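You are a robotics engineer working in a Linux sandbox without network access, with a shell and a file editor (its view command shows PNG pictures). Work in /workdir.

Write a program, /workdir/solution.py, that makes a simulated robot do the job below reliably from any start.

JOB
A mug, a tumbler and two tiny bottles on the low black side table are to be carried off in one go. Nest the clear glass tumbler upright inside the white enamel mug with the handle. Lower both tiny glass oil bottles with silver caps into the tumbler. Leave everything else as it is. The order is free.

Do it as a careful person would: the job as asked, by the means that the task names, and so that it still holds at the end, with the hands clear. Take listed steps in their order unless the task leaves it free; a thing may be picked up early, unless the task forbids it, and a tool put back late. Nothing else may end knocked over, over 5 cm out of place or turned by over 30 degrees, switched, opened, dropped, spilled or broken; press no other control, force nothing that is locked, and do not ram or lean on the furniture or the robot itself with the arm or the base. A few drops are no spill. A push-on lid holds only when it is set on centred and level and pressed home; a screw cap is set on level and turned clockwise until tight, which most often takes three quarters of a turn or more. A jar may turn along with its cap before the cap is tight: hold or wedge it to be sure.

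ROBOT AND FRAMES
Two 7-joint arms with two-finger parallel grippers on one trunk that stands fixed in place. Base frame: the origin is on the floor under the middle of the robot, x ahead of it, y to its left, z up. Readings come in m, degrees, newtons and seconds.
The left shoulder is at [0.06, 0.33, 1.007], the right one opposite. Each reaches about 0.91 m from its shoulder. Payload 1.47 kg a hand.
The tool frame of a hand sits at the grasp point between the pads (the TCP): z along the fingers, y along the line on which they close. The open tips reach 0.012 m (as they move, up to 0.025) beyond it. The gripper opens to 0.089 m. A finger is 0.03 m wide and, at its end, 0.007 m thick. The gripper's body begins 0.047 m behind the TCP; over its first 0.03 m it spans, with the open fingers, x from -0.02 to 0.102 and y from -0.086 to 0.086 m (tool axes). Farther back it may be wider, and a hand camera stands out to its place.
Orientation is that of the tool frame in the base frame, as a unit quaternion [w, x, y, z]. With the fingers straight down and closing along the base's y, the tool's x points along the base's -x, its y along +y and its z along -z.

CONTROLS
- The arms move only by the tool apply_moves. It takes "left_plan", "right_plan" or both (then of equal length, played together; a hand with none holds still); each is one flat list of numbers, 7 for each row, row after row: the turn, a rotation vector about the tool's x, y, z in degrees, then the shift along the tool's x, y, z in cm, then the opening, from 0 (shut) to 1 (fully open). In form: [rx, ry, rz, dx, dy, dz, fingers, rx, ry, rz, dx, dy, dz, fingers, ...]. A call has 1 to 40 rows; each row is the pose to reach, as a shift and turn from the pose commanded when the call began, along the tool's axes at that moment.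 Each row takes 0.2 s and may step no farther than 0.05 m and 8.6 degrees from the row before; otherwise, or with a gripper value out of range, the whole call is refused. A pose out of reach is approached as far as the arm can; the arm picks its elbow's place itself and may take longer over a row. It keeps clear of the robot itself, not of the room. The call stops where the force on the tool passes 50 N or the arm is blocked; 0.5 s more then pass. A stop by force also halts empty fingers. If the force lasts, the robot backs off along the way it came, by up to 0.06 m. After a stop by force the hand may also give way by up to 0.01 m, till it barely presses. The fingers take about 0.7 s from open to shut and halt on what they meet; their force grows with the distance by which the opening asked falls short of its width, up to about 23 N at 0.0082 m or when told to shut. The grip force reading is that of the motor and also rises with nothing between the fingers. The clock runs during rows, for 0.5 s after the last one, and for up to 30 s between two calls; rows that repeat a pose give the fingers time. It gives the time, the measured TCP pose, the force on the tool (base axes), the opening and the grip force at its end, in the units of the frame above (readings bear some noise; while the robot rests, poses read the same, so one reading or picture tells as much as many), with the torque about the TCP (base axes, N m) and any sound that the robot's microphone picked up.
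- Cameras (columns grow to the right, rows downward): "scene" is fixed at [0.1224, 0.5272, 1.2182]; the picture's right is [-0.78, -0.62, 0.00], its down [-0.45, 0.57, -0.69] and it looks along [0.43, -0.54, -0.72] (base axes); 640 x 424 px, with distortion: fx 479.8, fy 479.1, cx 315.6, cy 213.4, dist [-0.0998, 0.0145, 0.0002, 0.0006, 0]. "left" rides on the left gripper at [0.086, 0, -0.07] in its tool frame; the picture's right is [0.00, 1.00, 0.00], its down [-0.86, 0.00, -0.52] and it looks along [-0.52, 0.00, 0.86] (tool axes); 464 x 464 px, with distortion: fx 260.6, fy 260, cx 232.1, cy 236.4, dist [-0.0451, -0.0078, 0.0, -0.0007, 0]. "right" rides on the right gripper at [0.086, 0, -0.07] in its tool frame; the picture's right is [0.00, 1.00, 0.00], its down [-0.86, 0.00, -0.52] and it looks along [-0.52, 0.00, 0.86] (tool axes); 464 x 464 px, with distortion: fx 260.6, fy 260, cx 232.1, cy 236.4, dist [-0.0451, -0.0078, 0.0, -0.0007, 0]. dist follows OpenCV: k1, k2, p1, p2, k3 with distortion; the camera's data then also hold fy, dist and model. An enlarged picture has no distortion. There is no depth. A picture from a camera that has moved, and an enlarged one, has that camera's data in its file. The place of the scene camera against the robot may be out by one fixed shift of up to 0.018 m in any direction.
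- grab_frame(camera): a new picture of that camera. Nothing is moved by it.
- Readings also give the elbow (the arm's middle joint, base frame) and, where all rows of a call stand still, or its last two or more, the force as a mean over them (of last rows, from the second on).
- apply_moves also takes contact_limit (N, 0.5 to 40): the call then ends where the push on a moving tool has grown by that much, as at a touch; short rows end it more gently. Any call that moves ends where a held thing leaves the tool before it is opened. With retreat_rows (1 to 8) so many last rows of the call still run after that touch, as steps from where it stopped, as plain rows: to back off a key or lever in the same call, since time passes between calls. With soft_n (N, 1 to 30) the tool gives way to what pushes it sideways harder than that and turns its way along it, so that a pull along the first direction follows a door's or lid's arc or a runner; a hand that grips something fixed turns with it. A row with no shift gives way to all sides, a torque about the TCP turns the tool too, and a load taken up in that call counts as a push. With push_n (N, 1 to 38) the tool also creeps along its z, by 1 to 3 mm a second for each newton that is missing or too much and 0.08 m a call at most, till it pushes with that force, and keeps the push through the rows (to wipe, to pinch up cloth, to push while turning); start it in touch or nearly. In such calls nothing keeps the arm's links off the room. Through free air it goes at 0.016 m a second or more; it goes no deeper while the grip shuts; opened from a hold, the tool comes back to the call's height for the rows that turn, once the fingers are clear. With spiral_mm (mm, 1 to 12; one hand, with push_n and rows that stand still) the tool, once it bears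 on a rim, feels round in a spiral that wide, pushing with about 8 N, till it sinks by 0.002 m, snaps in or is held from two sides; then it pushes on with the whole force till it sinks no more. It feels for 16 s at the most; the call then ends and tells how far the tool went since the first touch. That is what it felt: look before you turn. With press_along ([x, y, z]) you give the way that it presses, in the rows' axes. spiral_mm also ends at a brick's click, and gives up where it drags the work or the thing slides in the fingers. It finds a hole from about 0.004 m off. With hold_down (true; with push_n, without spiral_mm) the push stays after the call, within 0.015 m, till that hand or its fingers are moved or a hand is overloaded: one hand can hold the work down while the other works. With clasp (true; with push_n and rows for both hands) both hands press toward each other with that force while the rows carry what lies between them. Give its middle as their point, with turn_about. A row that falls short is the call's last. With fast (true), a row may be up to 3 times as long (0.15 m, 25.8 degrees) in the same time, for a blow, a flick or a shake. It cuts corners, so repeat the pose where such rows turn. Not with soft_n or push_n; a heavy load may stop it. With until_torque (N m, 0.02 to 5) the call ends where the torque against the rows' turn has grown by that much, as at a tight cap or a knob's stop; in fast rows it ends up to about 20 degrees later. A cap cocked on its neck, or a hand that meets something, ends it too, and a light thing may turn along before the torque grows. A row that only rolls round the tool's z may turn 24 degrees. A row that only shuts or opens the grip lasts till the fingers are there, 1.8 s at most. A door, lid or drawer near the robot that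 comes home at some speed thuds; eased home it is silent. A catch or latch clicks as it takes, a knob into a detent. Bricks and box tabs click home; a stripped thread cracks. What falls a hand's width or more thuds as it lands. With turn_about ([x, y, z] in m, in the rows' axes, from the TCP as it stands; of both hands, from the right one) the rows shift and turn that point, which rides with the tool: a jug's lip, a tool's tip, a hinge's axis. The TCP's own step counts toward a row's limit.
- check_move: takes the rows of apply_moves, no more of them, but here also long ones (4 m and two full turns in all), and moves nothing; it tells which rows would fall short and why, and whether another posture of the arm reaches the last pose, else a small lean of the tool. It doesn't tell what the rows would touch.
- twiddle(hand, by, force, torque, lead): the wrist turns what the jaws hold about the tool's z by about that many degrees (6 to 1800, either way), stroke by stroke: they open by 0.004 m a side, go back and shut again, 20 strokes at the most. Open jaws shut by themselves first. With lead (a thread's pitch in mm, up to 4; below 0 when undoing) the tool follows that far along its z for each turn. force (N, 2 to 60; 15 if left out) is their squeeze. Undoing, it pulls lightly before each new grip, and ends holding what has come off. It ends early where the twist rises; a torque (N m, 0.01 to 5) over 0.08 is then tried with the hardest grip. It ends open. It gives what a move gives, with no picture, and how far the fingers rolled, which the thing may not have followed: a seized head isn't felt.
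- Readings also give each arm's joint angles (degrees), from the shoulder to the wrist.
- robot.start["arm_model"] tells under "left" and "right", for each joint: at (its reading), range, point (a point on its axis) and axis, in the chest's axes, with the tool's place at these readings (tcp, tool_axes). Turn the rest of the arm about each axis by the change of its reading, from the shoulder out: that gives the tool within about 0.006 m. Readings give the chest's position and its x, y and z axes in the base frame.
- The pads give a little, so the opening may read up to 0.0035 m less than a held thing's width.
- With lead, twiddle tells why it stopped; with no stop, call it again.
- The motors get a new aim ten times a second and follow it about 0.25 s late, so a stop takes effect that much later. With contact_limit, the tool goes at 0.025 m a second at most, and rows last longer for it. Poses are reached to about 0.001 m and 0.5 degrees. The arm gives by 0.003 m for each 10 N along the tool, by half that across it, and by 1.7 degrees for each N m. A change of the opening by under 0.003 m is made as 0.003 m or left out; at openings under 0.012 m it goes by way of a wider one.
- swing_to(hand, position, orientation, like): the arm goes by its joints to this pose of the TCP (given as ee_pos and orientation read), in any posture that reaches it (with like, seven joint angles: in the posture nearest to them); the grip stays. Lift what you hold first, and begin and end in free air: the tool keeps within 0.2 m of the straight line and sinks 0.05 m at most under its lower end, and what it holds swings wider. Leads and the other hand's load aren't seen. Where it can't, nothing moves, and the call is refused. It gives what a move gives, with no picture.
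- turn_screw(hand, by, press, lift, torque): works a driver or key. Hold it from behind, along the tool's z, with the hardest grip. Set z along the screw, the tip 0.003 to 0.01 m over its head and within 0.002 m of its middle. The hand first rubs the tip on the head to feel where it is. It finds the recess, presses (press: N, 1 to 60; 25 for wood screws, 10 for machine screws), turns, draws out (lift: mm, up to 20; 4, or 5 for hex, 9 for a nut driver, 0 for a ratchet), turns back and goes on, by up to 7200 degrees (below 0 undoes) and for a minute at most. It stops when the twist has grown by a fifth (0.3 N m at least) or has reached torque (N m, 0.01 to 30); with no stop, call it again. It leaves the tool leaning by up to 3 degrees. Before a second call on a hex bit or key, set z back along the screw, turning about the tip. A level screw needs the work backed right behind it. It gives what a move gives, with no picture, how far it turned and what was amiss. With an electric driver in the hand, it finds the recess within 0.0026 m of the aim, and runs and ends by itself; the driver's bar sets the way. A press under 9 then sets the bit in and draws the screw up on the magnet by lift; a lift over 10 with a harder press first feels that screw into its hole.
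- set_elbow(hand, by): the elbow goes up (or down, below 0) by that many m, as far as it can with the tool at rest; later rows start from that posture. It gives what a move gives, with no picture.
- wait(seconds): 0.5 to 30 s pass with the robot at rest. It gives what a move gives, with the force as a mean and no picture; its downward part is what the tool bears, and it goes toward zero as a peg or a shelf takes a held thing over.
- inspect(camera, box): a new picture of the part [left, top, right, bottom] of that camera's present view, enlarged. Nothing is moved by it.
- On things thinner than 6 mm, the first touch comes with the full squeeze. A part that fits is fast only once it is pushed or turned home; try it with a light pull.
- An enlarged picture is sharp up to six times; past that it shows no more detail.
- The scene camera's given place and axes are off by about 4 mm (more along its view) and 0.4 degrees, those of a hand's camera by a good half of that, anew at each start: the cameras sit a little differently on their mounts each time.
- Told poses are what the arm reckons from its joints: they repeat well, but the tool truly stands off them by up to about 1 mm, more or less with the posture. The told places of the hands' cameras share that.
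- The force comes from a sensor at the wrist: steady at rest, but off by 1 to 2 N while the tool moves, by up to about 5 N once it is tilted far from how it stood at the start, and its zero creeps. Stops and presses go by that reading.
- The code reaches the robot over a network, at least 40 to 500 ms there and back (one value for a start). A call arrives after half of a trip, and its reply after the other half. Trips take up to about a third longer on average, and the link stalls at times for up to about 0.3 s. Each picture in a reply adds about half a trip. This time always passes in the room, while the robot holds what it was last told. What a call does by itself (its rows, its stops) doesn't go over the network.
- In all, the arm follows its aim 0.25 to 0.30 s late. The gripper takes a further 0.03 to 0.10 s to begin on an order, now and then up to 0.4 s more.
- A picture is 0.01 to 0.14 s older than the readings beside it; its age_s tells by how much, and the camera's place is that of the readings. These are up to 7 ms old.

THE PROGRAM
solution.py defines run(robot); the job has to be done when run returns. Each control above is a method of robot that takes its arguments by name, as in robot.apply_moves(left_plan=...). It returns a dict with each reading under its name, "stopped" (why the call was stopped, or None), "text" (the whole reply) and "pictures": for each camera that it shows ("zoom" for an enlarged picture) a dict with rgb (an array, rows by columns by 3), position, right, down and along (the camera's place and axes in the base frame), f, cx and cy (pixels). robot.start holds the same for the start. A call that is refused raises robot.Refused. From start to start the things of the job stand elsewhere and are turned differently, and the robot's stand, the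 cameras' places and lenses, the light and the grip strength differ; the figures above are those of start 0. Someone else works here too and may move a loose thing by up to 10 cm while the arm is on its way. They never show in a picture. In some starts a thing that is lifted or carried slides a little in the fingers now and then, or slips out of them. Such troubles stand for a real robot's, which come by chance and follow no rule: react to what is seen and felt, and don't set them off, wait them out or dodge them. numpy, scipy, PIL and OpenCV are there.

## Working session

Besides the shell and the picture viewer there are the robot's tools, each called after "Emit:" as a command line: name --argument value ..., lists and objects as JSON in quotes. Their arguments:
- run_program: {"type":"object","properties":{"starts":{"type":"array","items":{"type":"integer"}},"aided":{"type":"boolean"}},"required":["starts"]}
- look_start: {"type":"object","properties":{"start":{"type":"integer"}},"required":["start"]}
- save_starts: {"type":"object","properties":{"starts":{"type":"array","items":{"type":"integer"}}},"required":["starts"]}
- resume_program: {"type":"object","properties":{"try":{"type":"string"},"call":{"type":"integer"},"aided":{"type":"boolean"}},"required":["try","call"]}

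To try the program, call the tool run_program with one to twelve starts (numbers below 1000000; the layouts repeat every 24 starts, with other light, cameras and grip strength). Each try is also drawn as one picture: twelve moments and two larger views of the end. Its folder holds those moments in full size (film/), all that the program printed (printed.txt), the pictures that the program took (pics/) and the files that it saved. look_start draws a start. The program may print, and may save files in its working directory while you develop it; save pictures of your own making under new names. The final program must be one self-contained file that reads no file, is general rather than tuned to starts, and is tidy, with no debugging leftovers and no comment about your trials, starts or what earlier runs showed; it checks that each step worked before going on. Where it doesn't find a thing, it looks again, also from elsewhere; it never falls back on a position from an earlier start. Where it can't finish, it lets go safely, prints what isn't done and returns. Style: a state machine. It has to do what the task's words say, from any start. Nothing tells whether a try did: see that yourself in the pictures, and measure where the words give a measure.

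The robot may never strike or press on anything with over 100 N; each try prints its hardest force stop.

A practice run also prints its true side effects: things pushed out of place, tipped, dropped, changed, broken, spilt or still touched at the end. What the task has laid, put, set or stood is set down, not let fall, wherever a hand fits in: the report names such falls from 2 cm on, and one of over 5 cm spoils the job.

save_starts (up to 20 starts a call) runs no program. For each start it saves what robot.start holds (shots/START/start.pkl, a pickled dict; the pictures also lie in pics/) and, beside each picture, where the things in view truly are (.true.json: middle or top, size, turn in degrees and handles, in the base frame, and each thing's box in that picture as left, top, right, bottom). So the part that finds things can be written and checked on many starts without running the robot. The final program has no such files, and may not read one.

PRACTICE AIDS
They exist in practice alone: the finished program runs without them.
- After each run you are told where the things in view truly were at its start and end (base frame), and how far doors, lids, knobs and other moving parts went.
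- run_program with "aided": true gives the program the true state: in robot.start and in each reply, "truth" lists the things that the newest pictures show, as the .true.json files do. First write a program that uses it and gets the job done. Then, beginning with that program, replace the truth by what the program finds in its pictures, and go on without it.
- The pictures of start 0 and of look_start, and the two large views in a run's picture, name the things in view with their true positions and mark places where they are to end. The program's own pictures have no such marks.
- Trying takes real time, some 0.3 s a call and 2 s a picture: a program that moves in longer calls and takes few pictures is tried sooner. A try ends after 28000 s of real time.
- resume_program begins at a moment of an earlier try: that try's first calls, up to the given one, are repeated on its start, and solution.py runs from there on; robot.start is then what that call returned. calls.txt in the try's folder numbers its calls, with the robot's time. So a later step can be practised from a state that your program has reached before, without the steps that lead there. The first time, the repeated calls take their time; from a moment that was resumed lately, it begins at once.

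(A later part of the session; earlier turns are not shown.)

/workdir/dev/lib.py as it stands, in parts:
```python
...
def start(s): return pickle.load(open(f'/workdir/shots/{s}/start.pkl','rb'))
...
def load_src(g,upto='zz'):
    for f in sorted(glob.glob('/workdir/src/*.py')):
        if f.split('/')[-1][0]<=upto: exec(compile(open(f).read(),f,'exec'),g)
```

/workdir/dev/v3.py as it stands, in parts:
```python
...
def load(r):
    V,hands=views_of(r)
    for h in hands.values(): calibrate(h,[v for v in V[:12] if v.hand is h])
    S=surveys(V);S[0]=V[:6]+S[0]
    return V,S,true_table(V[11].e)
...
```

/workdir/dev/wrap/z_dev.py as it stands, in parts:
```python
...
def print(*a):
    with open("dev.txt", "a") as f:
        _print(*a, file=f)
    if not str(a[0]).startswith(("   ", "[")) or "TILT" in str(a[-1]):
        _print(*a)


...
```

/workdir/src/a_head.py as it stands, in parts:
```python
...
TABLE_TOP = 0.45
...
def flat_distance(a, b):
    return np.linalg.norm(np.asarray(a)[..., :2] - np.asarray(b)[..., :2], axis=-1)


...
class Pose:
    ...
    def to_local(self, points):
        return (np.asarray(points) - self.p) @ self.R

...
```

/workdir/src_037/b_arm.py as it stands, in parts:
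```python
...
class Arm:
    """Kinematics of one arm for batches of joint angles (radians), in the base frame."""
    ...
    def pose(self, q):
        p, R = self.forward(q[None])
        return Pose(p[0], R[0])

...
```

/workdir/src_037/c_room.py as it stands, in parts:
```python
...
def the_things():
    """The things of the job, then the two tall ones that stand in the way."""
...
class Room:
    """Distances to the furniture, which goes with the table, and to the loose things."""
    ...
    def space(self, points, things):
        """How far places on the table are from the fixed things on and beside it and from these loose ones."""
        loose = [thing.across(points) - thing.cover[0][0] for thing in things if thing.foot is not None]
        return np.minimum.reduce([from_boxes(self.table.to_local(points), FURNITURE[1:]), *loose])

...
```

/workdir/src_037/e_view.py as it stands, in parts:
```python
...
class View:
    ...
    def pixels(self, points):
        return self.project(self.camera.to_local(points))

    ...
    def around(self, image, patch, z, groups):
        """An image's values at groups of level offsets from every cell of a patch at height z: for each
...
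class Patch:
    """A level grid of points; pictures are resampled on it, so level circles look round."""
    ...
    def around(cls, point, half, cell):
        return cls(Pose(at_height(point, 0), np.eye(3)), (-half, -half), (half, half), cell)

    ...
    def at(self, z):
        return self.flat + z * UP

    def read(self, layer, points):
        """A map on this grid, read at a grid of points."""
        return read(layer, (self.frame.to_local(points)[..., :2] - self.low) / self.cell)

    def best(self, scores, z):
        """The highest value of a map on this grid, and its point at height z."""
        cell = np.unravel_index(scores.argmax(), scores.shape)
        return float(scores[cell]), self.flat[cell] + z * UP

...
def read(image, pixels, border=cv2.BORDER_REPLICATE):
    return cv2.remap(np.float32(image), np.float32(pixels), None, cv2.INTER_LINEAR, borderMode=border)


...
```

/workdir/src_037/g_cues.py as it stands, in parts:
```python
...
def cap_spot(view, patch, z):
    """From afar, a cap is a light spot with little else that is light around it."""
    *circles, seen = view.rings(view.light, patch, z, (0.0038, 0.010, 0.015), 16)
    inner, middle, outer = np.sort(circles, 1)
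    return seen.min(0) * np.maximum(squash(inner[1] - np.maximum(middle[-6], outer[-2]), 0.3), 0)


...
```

View /workdir/runs/040_start330/film.png

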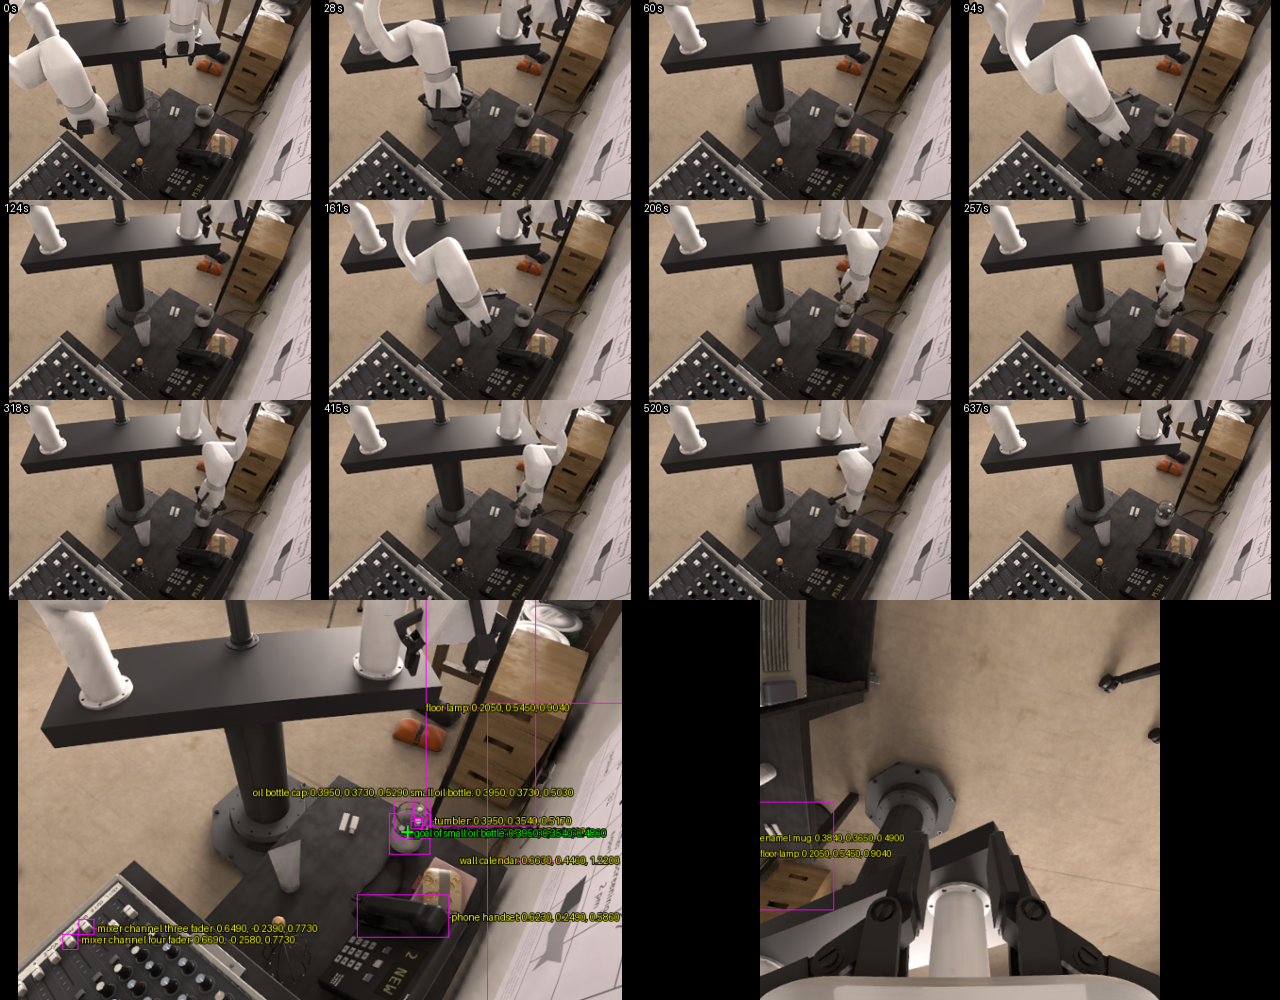

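```bash
cd /workdir/dev; python3 - <<'E'
from lib import *
load_src(globals())
for run in ('040_start330','038_start330'):
  M=pickle.load(open(f'/workdir/runs/{run}/moves.pkl','rb'))
  L=pickle.load(open(f'/workdir/runs/{run}/log.pkl','rb'))
  st=start(18);ch=Pose(np.array(st['chest position']),np.array(st['chest axes']).T);A={h:Arm(st['arm_model'][h],ch) for h in('left','right')}
  print(run)
  for m in M:
    if m['state'] in('grip','carry') and m['clock']<(200 if run[2]=='0' else 135):
        a=m['args'];k=m['hand']+'_plan'
        print(m['state'],m['clock'],m['hand'],len(a[k])//7,'rows',A[m['hand']].pose(m['q0']).p.round(3),A[m['hand']].pose(m['q1']).p.round(3),m['stopped'])
  last=None
  for l in L:
    t=l['known'].get('tumbler')
    if t and (last is None or np.linalg.norm(t[0]-last)>0.002) and l['clock']<215: print('  true',l['clock'],l['kind'],t);last=t[0]
E
```

```text
040_start330
grip 132.7 right 1 rows [0.375 0.063 0.569] [0.381 0.058 0.561] None
grip 133.7 right 1 rows [0.381 0.058 0.561] [0.382 0.058 0.56 ] None
grip 134.6 right 1 rows [0.382 0.058 0.56 ] [0.382 0.059 0.561] None
grip 137.2 right 9 rows [0.382 0.059 0.561] [0.4   0.056 0.526] None
grip 138.2 right 1 rows [0.4   0.056 0.526] [0.401 0.055 0.526] None
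grip 140.3 right 2 rows [0.401 0.055 0.526] [0.402 0.055 0.526] None
grip 141.8 right 4 rows [0.402 0.055 0.526] [0.402 0.055 0.571] None
carry 143.9 right 9 rows [0.402 0.055 0.571] [0.383 0.129 0.572] stopped in row 7 (right hand): the held thing left the tool; the commanded pose is now the measured one
grip 191.7 left 1 rows [0.372 0.082 0.585] [0.373 0.08  0.576] None
grip 192.6 left 1 rows [0.373 0.08  0.576] [0.372 0.08  0.574] None
grip 193.6 left 1 rows [0.372 0.08  0.574] [0.372 0.082 0.575] None
grip 196.2 left 9 rows [0.372 0.082 0.575] [0.372 0.08  0.535] None
grip 197.2 left 1 rows [0.372 0.08  0.535] [0.372 0.08  0.535] None
grip 199.3 left 2 rows [0.372 0.08  0.535] [0.372 0.08  0.535] None
  true 62.1 None (array([0.401, 0.055, 0.45 ]), 0, 51.0)
  true 151.6 survey (array([0.37 , 0.081, 0.45 ]), 0, 46.0)
  true 207.0 carry (array([0.395, 0.358, 0.551]), 1, 43.0)
038_start330
grip 66.8 right 1 rows [0.319 0.141 0.57 ] [0.318 0.131 0.561] None
grip 67.8 right 1 rows [0.318 0.131 0.561] [0.32  0.132 0.561] None
grip 68.8 right 1 rows [0.32  0.132 0.561] [0.319 0.133 0.561] None
grip 71.4 right 9 rows [0.319 0.133 0.561] [0.323 0.111 0.526] None
grip 72.4 right 1 rows [0.323 0.111 0.526] [0.322 0.113 0.526] None
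grip 73.3 right 1 rows [0.322 0.113 0.526] [0.323 0.112 0.526] None
grip 74.5 right 1 rows [0.323 0.112 0.526] [0.323 0.111 0.524] None
grip 76.3 right 2 rows [0.323 0.111 0.524] [0.323 0.112 0.526] None
grip 77.5 right 2 rows [0.323 0.112 0.526] [0.323 0.112 0.549] None
carry 80.9 right 13 rows [0.323 0.112 0.549] [0.42  0.182 0.549] None
carry 81.8 right 1 rows [0.42  0.182 0.549] [0.422 0.182 0.549] None
grip 121.3 left 1 rows [0.399 0.222 0.552] [0.404 0.214 0.547] None
grip 122.2 left 1 rows [0.404 0.214 0.547] [0.403 0.215 0.546] None
grip 123.2 left 1 rows [0.403 0.215 0.546] [0.404 0.214 0.546] None
grip 125.6 left 8 rows [0.404 0.214 0.546] [0.419 0.187 0.524] None
grip 126.5 left 1 rows [0.419 0.187 0.524] [0.421 0.187 0.523] None
grip 127.5 left 1 rows [0.421 0.187 0.523] [0.421 0.187 0.523] None
grip 128.5 left 1 rows [0.421 0.187 0.523] [0.42  0.186 0.524] None
grip 130.9 left 2 rows [0.42  0.186 0.524] [0.419 0.186 0.523] None
grip 132.1 left 2 rows [0.419 0.186 0.523] [0.419 0.185 0.547] None
carry 133.6 left 4 rows [0.419 0.185 0.547] [0.475 0.169 0.547] None
carry 134.6 left 1 rows [0.475 0.169 0.547] [0.475 0.169 0.547] None
  true 0.0 None (array([0.323, 0.11 , 0.45 ]), 0, 44.0)
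  true 101.3 stand (array([0.423, 0.181, 0.45 ]), 0, 104.0)
  true 140.1 stand (array([0.477, 0.163, 0.45 ]), 0, 102.0)
  true 190.8 stand (array([0.44 , 0.199, 0.45 ]), 0, 117.0)
```

Emit:
resume_program --try "037_start330" --call 31 --aided true

```text
start 330: the program ran to its end; ended at 792 s after 422 calls; force stops 0; side effects: none; picture: runs/041_start330/film.png
truly, at the start (base frame, m): tumbler middle [0.323, 0.11, 0.496], turned 44.0 degrees; enamel mug middle [0.385, 0.364, 0.49], turned 135.0 degrees; small oil bottle middle [0.612, -0.046, 0.461], turned -135.0 degrees; small oil bottle middle [0.594, -0.007, 0.47], turned -135.0 degrees; mixer channel one fader middle [0.641, -0.17, 0.786], slid to 0.045 (shut 0.0, open 0.06); mixer channel one mute key middle [0.669, -0.141, 0.793], slid to -0.0 (shut 0.0, open 0.002); mixer channel one pan knob middle [0.688, -0.122, 0.81], turned to -0.0 degrees (shut -135.0, open 135.0); mixer channel two fader middle [0.66, -0.189, 0.786], slid to 0.045 (shut 0.0, open 0.06); mixer channel two mute key middle [0.689, -0.16, 0.793], slid to -0.0 (shut 0.0, open 0.002); mixer channel one bass knob middle [0.711, -0.099, 0.82], turned to -0.0 degrees (shut -135.0, open 135.0); mixer channel two pan knob middle [0.707, -0.142, 0.81], turned to -0.0 degrees (shut -135.0, open 135.0); mixer channel three fader middle [0.649, -0.239, 0.773], slid to -0.0 (shut 0.0, open 0.06); mixer channel three mute key middle [0.708, -0.18, 0.793], slid to -0.0 (shut 0.0, open 0.002); mixer channel two bass knob middle [0.731, -0.118, 0.82], turned to -0.0 degrees (shut -135.0, open 135.0); mixer channel one mid knob middle [0.735, -0.076, 0.83], turned to -0.0 degrees (shut -135.0, open 135.0); mixer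 channel three pan knob middle [0.727, -0.161, 0.81], turned to -0.0 degrees (shut -135.0, open 135.0)
truly, at the end (base frame, m): tumbler middle [0.397, 0.352, 0.518], turned 60.0 degrees; enamel mug middle [0.386, 0.363, 0.49], turned 137.0 degrees; small oil bottle middle [0.397, 0.335, 0.495], turned -66.0 degrees; small oil bottle middle [0.398, 0.368, 0.504], turned -117.0 degrees; floor lamp middle [0.205, 0.545, 0.904], turned -45.0 degrees; wall calendar middle [0.663, 0.446, 1.22], its own corners [[0.466, 0.645, 0.777], [0.862, 0.249, 0.777], [0.861, 0.248, 1.662], [0.465, 0.643, 1.662]], 3% lying open; oil bottle cap middle [0.398, 0.368, 0.529], turned -117.0 degrees; mixer channel three fader middle [0.649, -0.239, 0.773], slid to -0.0 (shut 0.0, open 0.06); oil bottle cap middle [0.397, 0.335, 0.509], turned -66.0 degrees; mixer channel four fader middle [0.669, -0.258, 0.773], slid to -0.0 (shut 0.0, open 0.06); phone handset middle [0.623, 0.249, 0.586], turned -47.0 degrees
truly, parts that move: mixer channel one fader slides from 0 (shut) to 60 (open) mm: 45 at the start, 45 to 45 on the way, 45 at the end; mixer channel one mute key slides from 0 (shut) to 2 (open) mm: -0 at the start, -0 to -0 on the way, -0 at the end; mixer channel one pan knob turns from -135 (shut) to 135 (open) degrees: -0 at the start, -0 to -0 on the way, -0 at the end; mixer channel two fader slides from 0 (shut) to 60 (open) mm: 45 at the start, 45 to 45 on the way, 45 at the end; mixer channel two mute key slides from 0 (shut) to 2 (open) mm: -0 at the start, -0 to -0 on the way, -0 at the end; mixer channel one bass knob turns from -135 (shut) to 135 (open) degrees: -0 at the start, -0 to -0 on the way, -0 at the end; mixer channel two pan knob turns from -135 (shut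) to 135 (open) degrees: -0 at the start, -0 to -0 on the way, -0 at the end; mixer channel three fader slides from 0 (shut) to 60 (open) mm: -0 at the start, -0 to -0 on the way, -0 at the end
grip: the tumbler slipped out of the fingers
grip: the tumbler slipped out of the fingers
grip: the fingers did not close on the tall bottle as they should
search: the short bottle is not seen
The tumbler is nested in the mug and both bottles are in the tumbler.
```

```bash
cd /workdir/runs/041_start330; grep -v "slide\|creep" dev.txt | cut -c1-200; cd /workdir/dev; python3 - <<'E'
from lib import *
load_src(globals())
for run in ('041_start330',):
  M=pickle.load(open(f'/workdir/runs/{run}/moves.pkl','rb'))
  L=pickle.load(open(f'/workdir/runs/{run}/log.pkl','rb'))
  st=start(18);ch=Pose(np.array(st['chest position']),np.array(st['chest axes']).T);A={h:Arm(st['arm_model'][h],ch) for h in('left','right')}
  for m in M:
    if m['state'] in('grip','carry') and m['clock']<560 and (m['stopped'] or m['load']):
        a=m['args'];k=m['hand']+'_plan'
        print(m['state'],m['clock'],m['hand'],len(a[k])//7,'rows',A[m['hand']].pose(m['q0']).p.round(3),A[m['hand']].pose(m['q1']).p.round(3),m['stopped'])
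  for name in ('tumbler','tall bottle','short bottle'):
   last=None
   for l in L:
    t=l['known'].get(name)
    if t and (last is None or np.linalg.norm(t[0]-last)>0.004): print('  true',name,l['clock'],l['kind'],t);last=t[0]
E
```

```text
   keys ['stopped', 'text', 'clock', 'left_ee_pos', 'left_orientation', 'left_contact_force', 'left_torque', 'left_opening', 'left_grip_force', 'left_joint angles', 'left_elbow', 'right_ee_pos', 'righ
   table [0.167 0.238 0.   ] -45.0
   survey mug [-1  3  0] tumbler [3 1 0] tall bottle [-1  0  0] short bottle [-3  1  0] tube [  0   4 -26] massager [0 1 0]
[115] plan tumbler stand right 0.0073 215 30 [ 53  44   4 117 -81  30 -39]
   confirm True tumbler [ 4 -2  0] 0.34
grip: the tumbler slipped out of the fingers
   survey mug [0 2 0] tumbler [2 1 0] tall bottle [-1  0  0] short bottle None tube [  0   4 -26] massager [0 1 0]
[190] plan tumbler stand right 0.0094 215 25 [ 49  43   5 118 -76  26 -46]
   confirm True tumbler [0 0 0] 0.35
   let go tumbler [0.2244 0.1301 0.4504] true [0.2249 0.1297 0.45  ]
   confirm True tumbler [-1  0  0] 0.31
[242] plan tumbler enter left 0.02 25 0 [ 25  30   0 143   0   7   5]
   confirm True tumbler [2 0 0] 0.47
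grip: the tumbler slipped out of the fingers
   survey mug [1 1 0] tumbler [0 3 0] tall bottle [ 12 -31   0] short bottle None tube [  0   4 -26] massager [0 1 0]
[307] plan tumbler enter left 0.02 -55 0 [ 25  31   0 142   0   7 -75]
   confirm True tumbler [1 0 0] 0.32
   confirm True mug [1 0 0] 0.51
   let go tumbler [0.0839 0.255  0.472 ] true [0.0825 0.2547 0.472 ]
   confirm True tumbler [ 1  0 -1] 0.41
   confirm True mug [ 0 -1  0] 0.69
[422] plan tall bottle stand right 0.0138 60 45 [ 32  68   3 126  18 -59   2]
   confirm True tall bottle [ 12 -39   0] 0.58
[440] plan tall bottle stand right 0.0096 55 45 [ 33  68   5 125  24 -59   2]
   confirm True tall bottle [ 12 -39   0] 0.6
grip: the fingers did not close on the tall bottle as they should
   survey mug [-1  0  0] tumbler [-1 -1 -1] tall bottle [1 1 0] short bottle None tube [ -2   2 -26] massager [0 1 0]
   confirm True mug [0 3 0] 0.64
   confirm True tumbler [0 2 1] 0.45
   lying? False [0.081 0.257 0.484] short bottle None 0.18
   into tall bottle [1 1 0] short bottle None
   lying? False [0.488 0.128 0.45 ] short bottle None 0.19
[521] plan tall bottle stand right 0.0079 85 55 [ 30  78   0 120  -8 -72  -4]
   confirm True tall bottle [-1  0  0] 0.61
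   let go tall bottle [0.1747 0.1814 0.4531] true [0.1738 0.1818 0.45  ]
   confirm True tall bottle [0 0 0] 0.46
[565] plan tall bottle lower left 0.012 -30 0 [ 16  34   0 145   0   1 -59]
   confirm True tall bottle [0 0 0] 0.39
   confirm True mug [ 1 -1  0] 0.54
   confirm True tumbler [ 1 -2 -1] 0.32
   let go tall bottle [0.0729 0.2671 0.4834] true [0.072  0.2668 0.484 ]
   confirm True mug [ 1 -1  0] 0.67
   confirm True tumbler [ 2 -2 -1] 0.44
   lying? False [0.085 0.255 0.482] short bottle None 0.3
   into tall bottle [ 1  2 -2] short bottle None
search: the short bottle is not seen
   survey mug [0 1 0] tumbler [ 0  0 -1] tall bottle [ 0  4 -2] short bottle [0 1 0] tube [  0   4 -26] massager [0 1 0]
   confirm True mug [-1 -1  0] 0.67
   confirm True tumbler [ 0  0 -1] 0.39
   into tall bottle [-2  0 -2] short bottle [0 1 0]
[686] plan short bottle stand right 0.0093 55 55 [ 35  80   3 117  25 -71   4]
   confirm True short bottle [0 1 0] 0.54
   let go short bottle [0.1749 0.18   0.4502] true [0.1752 0.1804 0.45  ]
   confirm True short bottle [-1  0  0] 0.48
[742] plan short bottle lower left 0.012 -45 0 [ 14  37   0 145   0  -2 -76]
   confirm True short bottle [ 0 -1  0] 0.38
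   confirm True mug [ 0 -1  0] 0.43
   confirm True tumbler [ 1 -1 -1] 0.31
   let go short bottle [0.0955 0.2422 0.4939] true [0.0951 0.2433 0.494 ]
   confirm True mug [ 0 -2  0] 0.67
   confirm True tumbler [ 1 -2 -1] 0.44
   into tall bottle [-1  3 -2] short bottle [ 2  2 -2]
The tumbler is nested in the mug and both bottles are in the tumbler.
grip 146.8 right 4 rows [0.401 0.055 0.526] [0.4   0.053 0.57 ] stopped in row 4 (right hand): the held thing left the tool; the commanded pose is now the measured one
grip 220.4 right 4 rows [0.396 0.054 0.527] [0.397 0.053 0.571] None
carry 223.0 right 9 rows [0.397 0.053 0.571] [0.406 0.165 0.571] None
carry 224.0 right 1 rows [0.406 0.165 0.571] [0.407 0.166 0.572] None
grip 265.7 left 9 rows [0.412 0.165 0.535] [0.41  0.164 0.612] stopped in row 7 (left hand): the held thing left the tool; the commanded pose is now the measured one
grip 329.8 left 9 rows [0.411 0.16  0.535] [0.411 0.16  0.638] None
carry 333.2 left 12 rows [0.411 0.16  0.638] [0.396 0.355 0.636] None
carry 334.1 left 1 rows [0.396 0.355 0.636] [0.397 0.355 0.636] None
grip 545.6 right 1 rows [ 0.582 -0.014  0.489] [ 0.584 -0.014  0.502] None
carry 552.7 right 32 rows [ 0.584 -0.014  0.502] [0.405 0.221 0.502] None
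carry 553.7 right 1 rows [0.405 0.221 0.502] [0.405 0.223 0.502] None
  true tumbler 62.1 None (array([0.401, 0.055, 0.45 ]), 0, 51.0)
  true tumbler 241.7 stand (array([0.41 , 0.165, 0.45 ]), 0, 48.0)
  true tumbler 279.2 survey (array([0.411, 0.16 , 0.45 ]), 0, 60.0)
  true tumbler 334.1 carry (array([0.398, 0.355, 0.551]), 0, 60.0)
  true tumbler 366.6 seat (array([0.397, 0.354, 0.509]), 1, 60.0)
  true tumbler 415.6 seat (array([0.397, 0.353, 0.476]), 0, 60.0)
  true tumbler 422.0 seat (array([0.396, 0.353, 0.472]), 0, 60.0)
  true tall bottle 62.1 None (array([ 0.594, -0.007,  0.45 ]), 0, -135.0)
  true tall bottle 565.4 stand (array([0.41 , 0.237, 0.45 ]), 0, -102.0)
  true tall bottle 599.3 carry (array([0.398, 0.373, 0.578]), 0, -117.0)
  true tall bottle 628.4 check (array([0.397, 0.369, 0.484]), 0, -117.0)
  true short bottle 62.1 None (array([ 0.612, -0.046,  0.45 ]), 0, -135.0)
  true short bottle 741.8 stand (array([0.41 , 0.235, 0.45 ]), 0, -69.0)
  true short bottle 770.8 carry (array([0.396, 0.337, 0.574]), 1, -69.0)
  true short bottle 785.9 check (array([0.397, 0.335, 0.484]), 0, -66.0)
```

```bash
cd /workdir/dev; cat data3.py; echo ----; cat data2.py; echo ----; cat v34.py; ls -d ../runs/*/log.pkl | wc -l; ls -d ../runs/*/log.pkl | sed 's/.*runs.//;s/.log.pkl//' | tr '\n' ' '
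```

```text
from v3 import *
import json,os
from PIL import Image
def unaided(r):
    s=int(r.split('start')[-1]);st=start(s)
    hands={n:Hand(n,None,dict(st)) for n in('left','right')};V=[]
    for f in sorted(glob.glob(r+'/pics/*.json')):
        n=f[:-5].split('_')[-1]
        if n=='scene': continue
        j=json.load(open(f));j['rgb']=np.array(Image.open(f[:-4]+'png').convert('RGB'))
        R=Rotation.from_matrix(np.stack([j[a] for a in('right','down','along')],1)).as_matrix();p=np.array(j['position'])
        if n=='zoom': V.append(('zoom',f,j,Pose(p,R)));continue
        h=hands[n];v=View(j,h);Rt=R@h.camera.R.T;v.tool=Pose(p-Rt@h.camera.p,Rt);v.f=f;V.append(v)
    W=[v for v in V if not isinstance(v,tuple)]
    W=W[:2]+W[2:]
    for h in hands.values(): h.told=h.camera;calibrate(h,[v for v in W[:12] if v.hand is h])
    S=[W[:12]]+[W[k:k+6] for k in range(12,len(W)-5,6)]
    mug=[t for t in truth(s) if t['name']=='enamel mug'][0]
    foot=at_height(np.array(mug['centre'])-0.016*heading(mug['yaw']),0.45)
    R=turn(UP,-45)
    return V,S,Pose(at_height(foot,0)-R@[0.085,0.258,0],R),foot
def surveys_of(r):
    """[(views, table, mug foot, nested)]"""
    if os.path.exists(r+'/log.pkl'):
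        V,S,T=load(r)
        return [(views,T,views[-1].e['known']['mug'][0],views[-1].e['known']['tumbler'][0][2]>0.46) for views in S]
    V,S,T,foot=unaided(r)
    return [(views,T,foot,None) for views in S]
ALL=sorted(glob.glob('/workdir/runs/01[89]_*')+glob.glob('/workdir/runs/02[013]_*')+glob.glob('/workdir/runs/03[123]_*'))
ALL=[r for r in ALL if os.path.exists(r+'/log.pkl') or os.path.exists(f"/workdir/shots/{r.split('start')[-1]}/start.pkl")]
----
import glob,pickle,numpy as np,cv2,time,sys
from lib import *
load_src(globals(),'j')
RUNS=sorted(glob.glob('/workdir/runs/01[45]_start*'))
class H:
    def __init__(s,name): s.name=name;s.load=None
def views_of(r):
    hands={n:H(n) for n in('left','right')};V=[]
    for e in pickle.load(open(r+'/log.pkl','rb')):
        v=View.__new__(View);h=hands[e['hand']]
        v.rgb=e['rgb'].astype(np.float32);v.tool=Pose(*e['tool']);v.focal=e['focal'];v.centre=e['centre'];v.dist=e['dist']
        if not hasattr(h,'camera'): h.camera=Pose(v.tool.to_local(e['told'][0]),v.tool.R.T@e['told'][1])
        v.hand=h;v.light=np.log(v.rgb.mean(2)+12.0);v.visible=e['visible'].astype(np.float32);v.e=e;V.append(v)
    return V,hands
def calibrated(r):
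    V,hands=views_of(r)
    for h in hands.values(): calibrate(h,[v for v in V[:10] if v.hand is h])
    return V,hands
def true_table(e):
    R=turn(UP,-45);return Pose(at_height(e['known']['mug'][0],0)-R@[0.085,0.258,0],R)
----
from data3 import *
def job(r):
    s=int(r.split('start')[-1]);V,S,T,foot=unaided(r)
    hands=list({v.hand.name:v.hand for v in S[0]}.values())
    for h in hands: h.camera=h.told
    sc=[];best=Patch.best
    def b(self,m,z):
        o=best(self,m,z)
        if sys._getframe(1).f_code.co_name in('find_obstacles','find_vessels'): sc.append(round(o[0],2))
        return o
    Patch.best=b
    pk=Patch.peaks;caps=[]
    def p(self,*a):
        o=pk(self,*a)
        if sys._getframe(1).f_code.co_name=='find_standing_bottles': caps.append([round(x[0],1) for x in o])
        return o
    Patch.peaks=p
    things=the_things();room=Room(None,things);sight=Sight(hands,room);sight.first_views=S[0][:2]
    out=f'{s} '
    try:
        sight.find_table(S[0][2:6]);sight.find_things(S[0][6:])
    except Trouble as t: out+=str(t)
    Patch.best=best;Patch.peaks=pk
    out+=f' tube/mass/mug/tum {sc} caps {caps}'
    ms=[];ts=[]
    for v in V:
        if not isinstance(v,tuple): continue
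        _,f,j,cam=v;w=View.__new__(View);w.rgb=j['rgb'].astype(np.float32);w.focal=np.array([j['f']]*2);w.centre=np.array([j['cx'],j['cy']]);w.dist=np.zeros(5);w.light=np.log(w.rgb.mean(2)+12);w.visible=np.ones(w.light.shape,np.float32)
        w.tool=cam;w.hand=H('x');w.hand.camera=Pose(np.zeros(3),np.eye(3))
        d=cam.R@np.array([(232-j['cx'])/j['f'],(232-j['cy'])/j['f'],1]);c=cam.p+d*(0.529-cam.p[2])/d[2]
        if flat_distance(c,foot)<0.012:
            P=Patch.around(foot,0.013,0.0004);m=blue_rim(w,P,0.529);ms.append(round(float(m.max()-np.median(m)),2))
    return out+f' close mug {sorted(ms)[:4]}'
if __name__=='__main__':
    with Pool(4) as p:
        for o in p.map(job,[r for r in ALL if r[14:17] in('032','033')]): print(o)
81
013_start0 013_start3 013_start5 013_start9 014_start0 014_start21 014_start3 014_start9 015_start10 015_start11 015_start14 015_start19 015_start2 015_start23 015_start4 015_start6 016_start101 016_start105 016_start106 016_start99 017_start99 018_start120 018_start121 018_start126 018_start127 018_start128 018_start129 018_start132 018_start134 018_start135 018_start137 018_start138 018_start140 019_start120 019_start121 019_start126 019_start128 019_start135 019_start137 020_start129 020_start132 020_start134 020_start135 020_start137 020_start138 021_start144 021_start145 021_start147 021_start153 023_start168 023_start169 023_start171 023_start173 023_start174 023_start176 023_start177 023_start178 023_start179 023_start186 025_start243 025_start248 031_start126 031_start134 031_start137 031_start168 031_start243 031_start248 035_start289 035_start297 036_start254 036_start288 036_start289 036_start294 036_start297 036_start302 038_start313 038_start317 038_start322 038_start330 040_start330 041_start330 
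```

```bash
cd /workdir/dev; cat v3.py; cat > h1.py <<'E'
from data3 import *
V,S,T=load('/workdir/runs/041_start330')
tall,short=the_things()[2:4]
for views in S:
    K=views[-1].e['known'];print('survey',len(views),views[-1].e['clock'])
    for name in('tall bottle','short bottle'):
        f=K[name][0]
        if f[2]>0.46: continue
        P=Patch.around(f,0.012,0.00125)
        for b in(tall,short):
            per=[cap_spot(v,P,TABLE_TOP+b.length) for v in views];sc,p=P.best(sum(per),0.45);c=np.unravel_index(sum(per).argmax(),P.flat.shape[:2])
            print('  ',name,'as',b.name,round(sc,2),(1000*(p-f))[:2].round(),[round(float(m[c]),2) for m in per],[round(float(m.max()),2) for m in per])
tiles=[]
for views in S[1:4]:
    row=[]
    for v in views[-6:]:
        P=Patch.around(K['tall bottle'][0]*0+[0.603,-0.026,0],0.06,0.0004)
        px=np.clip(v.pixels(P.at(0.478)),-50,5000);im=read(v.rgb,px,cv2.BORDER_CONSTANT)
        row.append(gam(np.clip(im,0,255),0.7))
    tiles.append(np.hstack(row))
cv2.imwrite('t.jpg',np.vstack(tiles)[...,::-1])
E
python3 h1.py
```

```text
from data2 import *
from multiprocessing import Pool
def surveys(V):
    out=[];cur=[]
    for v in V:
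        if v.e['kind']=='survey':
            cur.append(v)
            if len(cur)==6: out.append(cur);cur=[]
    return out
def load(r):
    V,hands=views_of(r)
    for h in hands.values(): calibrate(h,[v for v in V[:12] if v.hand is h])
    S=surveys(V);S[0]=V[:6]+S[0]
    return V,S,true_table(V[11].e)
def job(r):
    V,S,T=load(r);out=[]
    patch=Patch(T,(0,0),(0.55,0.33),0.00125)
    for k,views in enumerate(S):
        kn=views[-1].e['known'];mug=kn['mug'][0];tum=kn['tumbler'][0]
        rims=sum(glass_line(v,patch,0.542) for v in views)
        near=flat_distance(patch.flat,tum)<0.02
        ok=(flat_distance(patch.flat,mug)>0.075)
        s,f=patch.best(rims*ok*~near,0.45)
        ok2=ok&(flat_distance(patch.flat,T.to_base([.496,.213,0]))>0.07)&(flat_distance(patch.flat,T.to_base([.35,.098,0]))>0.06)&(from_boxes(T.to_local(patch.at(0.45)),FURNITURE[1:])>0.03)
        s2,f2=patch.best(rims*ok2*~near,0.45)
        ax=Patch.around(mug,0.004,0.00125)
        n=[ax.best(sum(glass_line(v,ax,z+0.092) for v in views),z)[0] for z in 0.45+NESTED_FEET]
        out.append(f"{r[-8:]} {k} nested {tum[2]>0.46} true {(rims*near*ok).max():.2f} false {s:.2f} {T.to_local(f)[:2].round(2)} false2 {s2:.2f} {T.to_local(f2)[:2].round(2)} | nest {max(n):.2f} {np.argmax(n)}")
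    return out
if __name__=='__main__':
    with Pool(4) as p:
        for o in p.map(job,sorted(glob.glob('/workdir/runs/01[678]_start*'))): print('\n'.join(o))
survey 12 114.9
   tall bottle as tall bottle 2.36 [-1.  0.] [0.0, 0.0, 0.0, 0.0, 0.0, 0.0, 0.68, 0.66, 0.5, 0.38, 0.14, 0.0] [0.0, 0.0, 0.0, 0.56, 0.0, 0.0, 0.77, 0.79, 0.74, 0.68, 0.54, 0.48]
   tall bottle as short bottle 1.45 [  3. -12.] [0.0, 0.0, 0.0, 0.41, 0.0, 0.0, 0.0, 0.0, 0.68, 0.0, 0.0, 0.35] [0.0, 0.0, 0.0, 0.57, 0.05, 0.0, 0.77, 0.77, 0.72, 0.68, 0.54, 0.49]
   short bottle as tall bottle 1.98 [-7.  4.] [0.0, 0.0, 0.0, 0.0, 0.0, 0.0, 0.69, 0.66, 0.26, 0.37, 0.0, 0.0] [0.0, 0.03, 0.0, 0.0, 0.0, 0.0, 0.75, 0.74, 0.62, 0.56, 0.0, 0.0]
   short bottle as short bottle 1.81 [-2.  2.] [0.0, 0.0, 0.0, 0.0, 0.0, 0.0, 0.66, 0.66, 0.22, 0.27, 0.0, 0.0] [0.0, 0.01, 0.0, 0.59, 0.0, 0.0, 0.72, 0.73, 0.58, 0.5, 0.35, 0.0]
survey 6 189.6
   tall bottle as tall bottle 1.88 [-2.  0.] [0.0, 0.64, 0.62, 0.0, 0.0, 0.61] [0.78, 0.78, 0.72, 0.0, 0.0, 0.68]
   tall bottle as short bottle 0.97 [4. 3.] [0.59, 0.37, 0.0, 0.0, 0.0, 0.0] [0.77, 0.75, 0.69, 0.0, 0.0, 0.67]
   short bottle as tall bottle 1.23 [-12.   4.] [0.34, 0.59, 0.0, 0.0, 0.0, 0.3] [0.71, 0.71, 0.64, 0.0, 0.0, 0.33]
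   short bottle as short bottle 1.25 [-2.  2.] [0.22, 0.68, 0.36, 0.0, 0.0, 0.0] [0.72, 0.7, 0.59, 0.0, 0.0, 0.38]
survey 6 307.3
   tall bottle as tall bottle 2.39 [-1.  0.] [0.35, 0.69, 0.68, 0.0, 0.0, 0.66] [0.71, 0.8, 0.76, 0.0, 0.0, 0.73]
   tall bottle as short bottle 1.25 [ 8. -7.] [0.67, 0.0, 0.0, 0.0, 0.0, 0.58] [0.7, 0.77, 0.75, 0.0, 0.0, 0.71]
   short bottle as tall bottle 2.36 [-7.  8.] [0.52, 0.7, 0.68, 0.0, 0.0, 0.46] [0.55, 0.74, 0.74, 0.0, 0.0, 0.54]
   short bottle as short bottle 1.94 [-2.  2.] [0.32, 0.63, 0.63, 0.0, 0.0, 0.35] [0.49, 0.73, 0.72, 0.0, 0.0, 0.52]
survey 6 499.9
   tall bottle as tall bottle 1.66 [0. 0.] [0.57, 0.66, 0.43, 0.0, 0.0, 0.0] [0.72, 0.78, 0.59, 0.0, 0.0, 0.51]
   tall bottle as short bottle 0.76 [2. 7.] [0.0, 0.76, 0.0, 0.0, 0.0, 0.0] [0.71, 0.76, 0.51, 0.0, 0.0, 0.44]
   short bottle as tall bottle 1.26 [-6.  3.] [0.64, 0.62, 0.0, 0.0, 0.0, 0.0] [0.66, 0.77, 0.0, 0.0, 0.0, 0.0]
   short bottle as short bottle 1.29 [-1.  0.] [0.59, 0.52, 0.18, 0.0, 0.0, 0.0] [0.65, 0.76, 0.48, 0.0, 0.0, 0.0]
survey 6 679.2
   short bottle as tall bottle 1.25 [-7.  3.] [0.0, 0.67, 0.58, 0.0, 0.0, 0.0] [0.58, 0.72, 0.72, 0.0, 0.0, 0.27]
   short bottle as short bottle 1.52 [-1.  0.] [0.04, 0.67, 0.55, 0.0, 0.0, 0.26] [0.55, 0.7, 0.67, 0.0, 0.0, 0.35]
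```

View /workdir/dev/t.jpg

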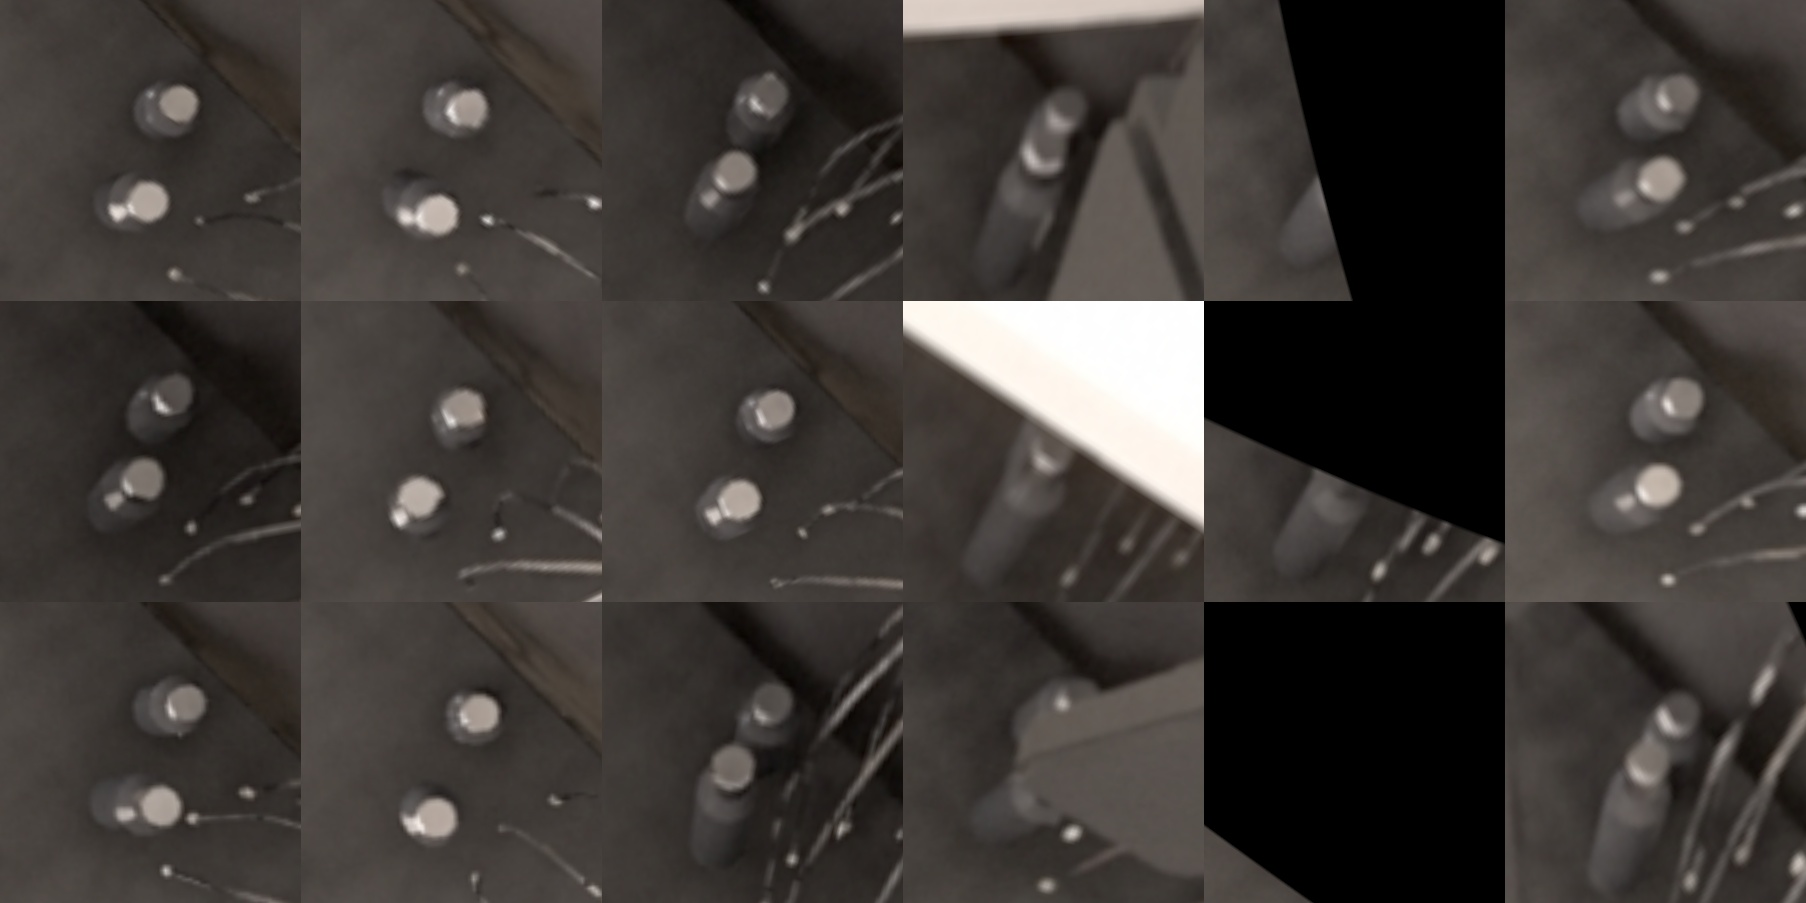

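```bash
cd /workdir/dev; cat > h2.py <<'E'
# cache the per-view cap maps of every logged survey
from data3 import *
RR_=[r[:-8] for r in sorted(glob.glob('/workdir/runs/*/log.pkl')) if int(r[14:17])>=18]
def job(r):
    try: V,S,T=load(r)
    except Exception as e: return []
    out=[];patch=Patch(T,(0,0),(0.55,0.33),0.00125)
    for k,views in enumerate(S):
        K=views[-1].e['known']
        if not all(n in K for n in('tall bottle','short bottle','mug')): continue
        maps=np.array([[cap_spot(v,patch,TABLE_TOP+h) for v in views] for h in(0.05,0.028)]).astype(np.float16)
        out.append(dict(run=r[14:],k=k,T=(T.p,T.R),K=K,maps=maps))
    return out
if __name__=='__main__':
    with Pool(2) as p: D=sum(p.map(job,RR_,1),[])
    pickle.dump(D,open('/tmp/caps.pkl','wb'));print(len(D))
E
export OMP_NUM_THREADS=1 OPENBLAS_NUM_THREADS=1; time python3 h2.py; ls -la /tmp/caps.pkl; free -g | head -2
```

```text
216
-rw-r--r-- 1 agent agent 774251056 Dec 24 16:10 /tmp/caps.pkl
               total        used        free      shared  buff/cache   available
Mem:               3           0           1           0           2           3
real	2m11.060s
user	3m19.:00s
sys	0m48.943s
```

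```bash
cd /workdir/dev; cat > h3.py <<'E'
from data2 import *
D=pickle.load(open('/tmp/caps.pkl','rb'))
names=('tall bottle','short bottle')
def W(m,w,s):
    m=m.astype(np.float32)
    if not m.any(): return m
    if w>1: m=ndimage.maximum_filter(m,w)
    return cv2.GaussianBlur(m,(0,0),s) if s else m
for w,s in((1,0),(3,0),(3,1.0),(5,1.0),(5,1.5)):
    right=[];diff=[];false=[];pair=[];err=[]
    for d in D:
        T=Pose(*d['T']);patch=Patch(T,(0,0),(0.55,0.33),0.00125);K=d['K'];room=Room(T,[])
        free=(room.space(patch.flat,())>0.005)&(flat_distance(patch.flat,K['mug'][0])>0.09)
        M=[sum(W(m,w,s) for m in ms)*free for ms in d['maps']]
        st=[K[n][1]<10 and abs(K[n][0][2]-0.45)<0.003 for n in names]
        near=[flat_distance(patch.flat,K[n][0])<0.025 for n in names];tag=f"{d['run']}/{d['k']}"
        sc=[[float((M[h]*near[b]).max()) for h in(0,1)] for b in(0,1)]
        for b in(0,1):
            if st[b]:
                right.append((sc[b][b],tag,b));diff.append((sc[b][b]-sc[b][1-b],tag,b))
                err.append(1000*flat_distance(patch.best(M[b]*near[b],0)[1],K[names[b]][0]))
        if all(st): pair.append((sc[0][0]+sc[1][1]-sc[0][1]-sc[1][0],tag))
        rest=np.ones_like(free)
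        for b in(0,1):
            if st[b]: rest&=~near[b]
        v,p=patch.best(np.maximum(*M)*rest,0)
        lying=any(not st[b] and flat_distance(p,K[names[b]][0])<0.04 for b in(0,1))
        false.append((v,tag,T.to_local(p)[:2].round(2).tolist(),'L' if lying else ''))
    f=lambda L,n:' '.join(f"{x[0]:.2f}:{x[1][2:].replace('_start','s')}{''.join(map(str,x[2:]))}" for x in L[:n])
    print('== widen',w,s,'n',len(right),'err 50/95/max',np.percentile(err,[50,95,100]).round(1))
    print(' right',np.percentile([x[0] for x in right],[5,50]).round(2),f(sorted(right),8))
    print(' false',np.percentile([x[0] for x in false],[50,95]).round(2),f(sorted(false)[::-1],8))
    print(' diff ',np.percentile([x[0] for x in diff],[5,50]).round(2),f(sorted(diff),8))
    print(' pair ',f(sorted(pair),5))
E
time python3 h3.py
```

```text
== widen 1 0 n 246 err 50/95/max [1.5 3.5 5.8]
 right [1.76 2.87] 1.23:1s330/11 1.25:1s330/31 1.59:0s330/11 1.60:1s330/41 1.62:1s330/30 1.66:8s127/21 1.68:0s132/71 1.70:1s147/21
 false [0.67 1.3 ] 3.26:3s179/1[0.43, 0.05]L 1.72:0s135/10[0.48, 0.18]L 1.50:0s137/9[0.37, 0.24]L 1.47:0s135/1[0.49, 0.18]L 1.46:0s129/2[0.39, 0.03]L 1.38:0s135/4[0.48, 0.18]L 1.35:9s135/4[0.45, 0.05]L 1.35:1s147/4[0.24, 0.16]L
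 diff  [0.24 1.41] -0.58:1s330/21 -0.24:0s330/01 -0.17:9s135/21 -0.10:0s135/101 -0.09:0s135/21 -0.08:1s330/01 -0.04:8s135/21 -0.00:1s330/11
 pair  0.54:1s330/2 0.62:1s330/3 0.63:8s127/2 0.68:1s330/0 0.77:1s330/1
== widen 3 0 n 246 err 50/95/max [2.  4.1 6.1]
 right [2.09 3.39] 1.77:1s330/31 1.86:0s132/71 1.87:0s132/31 1.92:0s132/111 1.97:1s147/21 1.97:0s135/31 1.99:0s135/111 2.00:0s135/71
 false [0.88 2.04] 3.38:3s179/1[0.43, 0.05]L 2.46:0s135/6[0.48, 0.18]L 2.37:0s135/10[0.48, 0.18]L 2.29:0s135/2[0.48, 0.18]L 2.21:0s132/4[0.48, 0.18]L 2.20:0s137/13[0.36, 0.24]L 2.15:0s137/4[0.36, 0.24]L 2.13:0s135/1[0.48, 0.18]L
 diff  [0.15 1.41] -0.21:1s330/21 -0.11:9s135/21 -0.11:0s135/61 -0.10:8s129/11 -0.08:0s135/101 -0.08:0s135/21 -0.06:8s135/21 -0.05:0s330/11
 pair  0.10:8s135/2 0.46:8s129/1 0.49:1s145/1 0.56:8s127/2 0.84:6s294/1
== widen 3 1.0 n 246 err 50/95/max [1.5 3.8 5. ]
 right [1.95 3.19] 1.58:1s330/31 1.77:0s132/71 1.77:1s147/21 1.83:0s132/111 1.83:0s132/31 1.83:1s330/11 1.87:9s121/11 1.87:8s127/21
 false [0.7  1.64] 3.32:3s179/1[0.43, 0.05]L 2.00:0s135/10[0.48, 0.18]L 1.90:0s135/6[0.48, 0.18]L 1.83:0s137/4[0.36, 0.24]L 1.82:0s135/2[0.48, 0.18]L 1.78:9s135/4[0.44, 0.05]L 1.74:0s137/13[0.36, 0.24]L 1.73:0s137/10[0.36, 0.24]L
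 diff  [0.23 1.44] -0.34:1s330/21 -0.10:9s135/21 -0.08:0s135/101 -0.08:0s135/61 -0.06:8s135/21 -0.06:0s135/21 -0.02:0s330/11 0.06:8s127/20
 pair  0.36:8s135/2 0.50:8s127/2 0.53:1s145/1 0.80:8s129/1 0.91:1s330/2
== widen 5 1.0 n 246 err 50/95/max [1.9 4.2 6.6]
 right [2.07 3.41] 1.80:1s330/31 1.87:0s132/31 1.88:0s132/71 1.90:0s132/111 1.98:0s135/31 1.98:0s135/111 2.00:0s135/71 2.01:9s121/11
 false [0.95 2.18] 3.37:3s179/1[0.43, 0.05]L 2.39:0s135/6[0.48, 0.18]L 2.35:0s135/10[0.48, 0.18]L 2.27:1s153/2[0.23, 0.13]L 2.26:0s137/4[0.36, 0.24]L 2.25:0s137/13[0.36, 0.24]L 2.23:0s137/12[0.36, 0.24]L 2.22:0s135/2[0.48, 0.18]L
 diff  [0.11 1.13] -0.18:1s330/21 -0.14:0s330/11 -0.11:0s135/61 -0.09:0s135/101 -0.09:9s135/21 -0.08:8s129/11 -0.07:0s135/21 -0.07:8s135/21
 pair  0.09:8s135/2 0.27:8s129/1 0.29:1s145/1 0.35:8s127/2 0.47:9s121/1
== widen 5 1.5 n 246 err 50/95/max [1.9 4.1 5.1]
 right [2.03 3.32] 1.71:1s330/31 1.83:0s132/71 1.85:0s132/31 1.86:0s132/111 1.92:1s147/21 1.94:0s135/31 1.94:0s135/111 1.94:9s121/11
 false [0.86 1.97] 3.33:3s179/1[0.43, 0.05]L 2.14:0s135/10[0.48, 0.18]L 2.14:0s135/6[0.48, 0.18]L 2.13:0s137/4[0.36, 0.24]L 2.08:0s137/13[0.36, 0.24]L 2.06:0s137/12[0.36, 0.24]L 2.03:0s137/1[0.36, 0.24]L 2.02:0s137/10[0.36, 0.24]L
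 diff  [0.18 1.25] -0.24:1s330/21 -0.11:0s330/11 -0.10:0s135/61 -0.09:0s135/101 -0.08:9s135/21 -0.06:8s135/21 -0.06:0s135/21 -0.02:8s129/11
 pair  0.18:8s135/2 0.37:8s127/2 0.38:1s145/1 0.42:8s129/1 0.69:9s121/1
real	0m45.182s
user	0m43.784s
sys	0m1.345s
```

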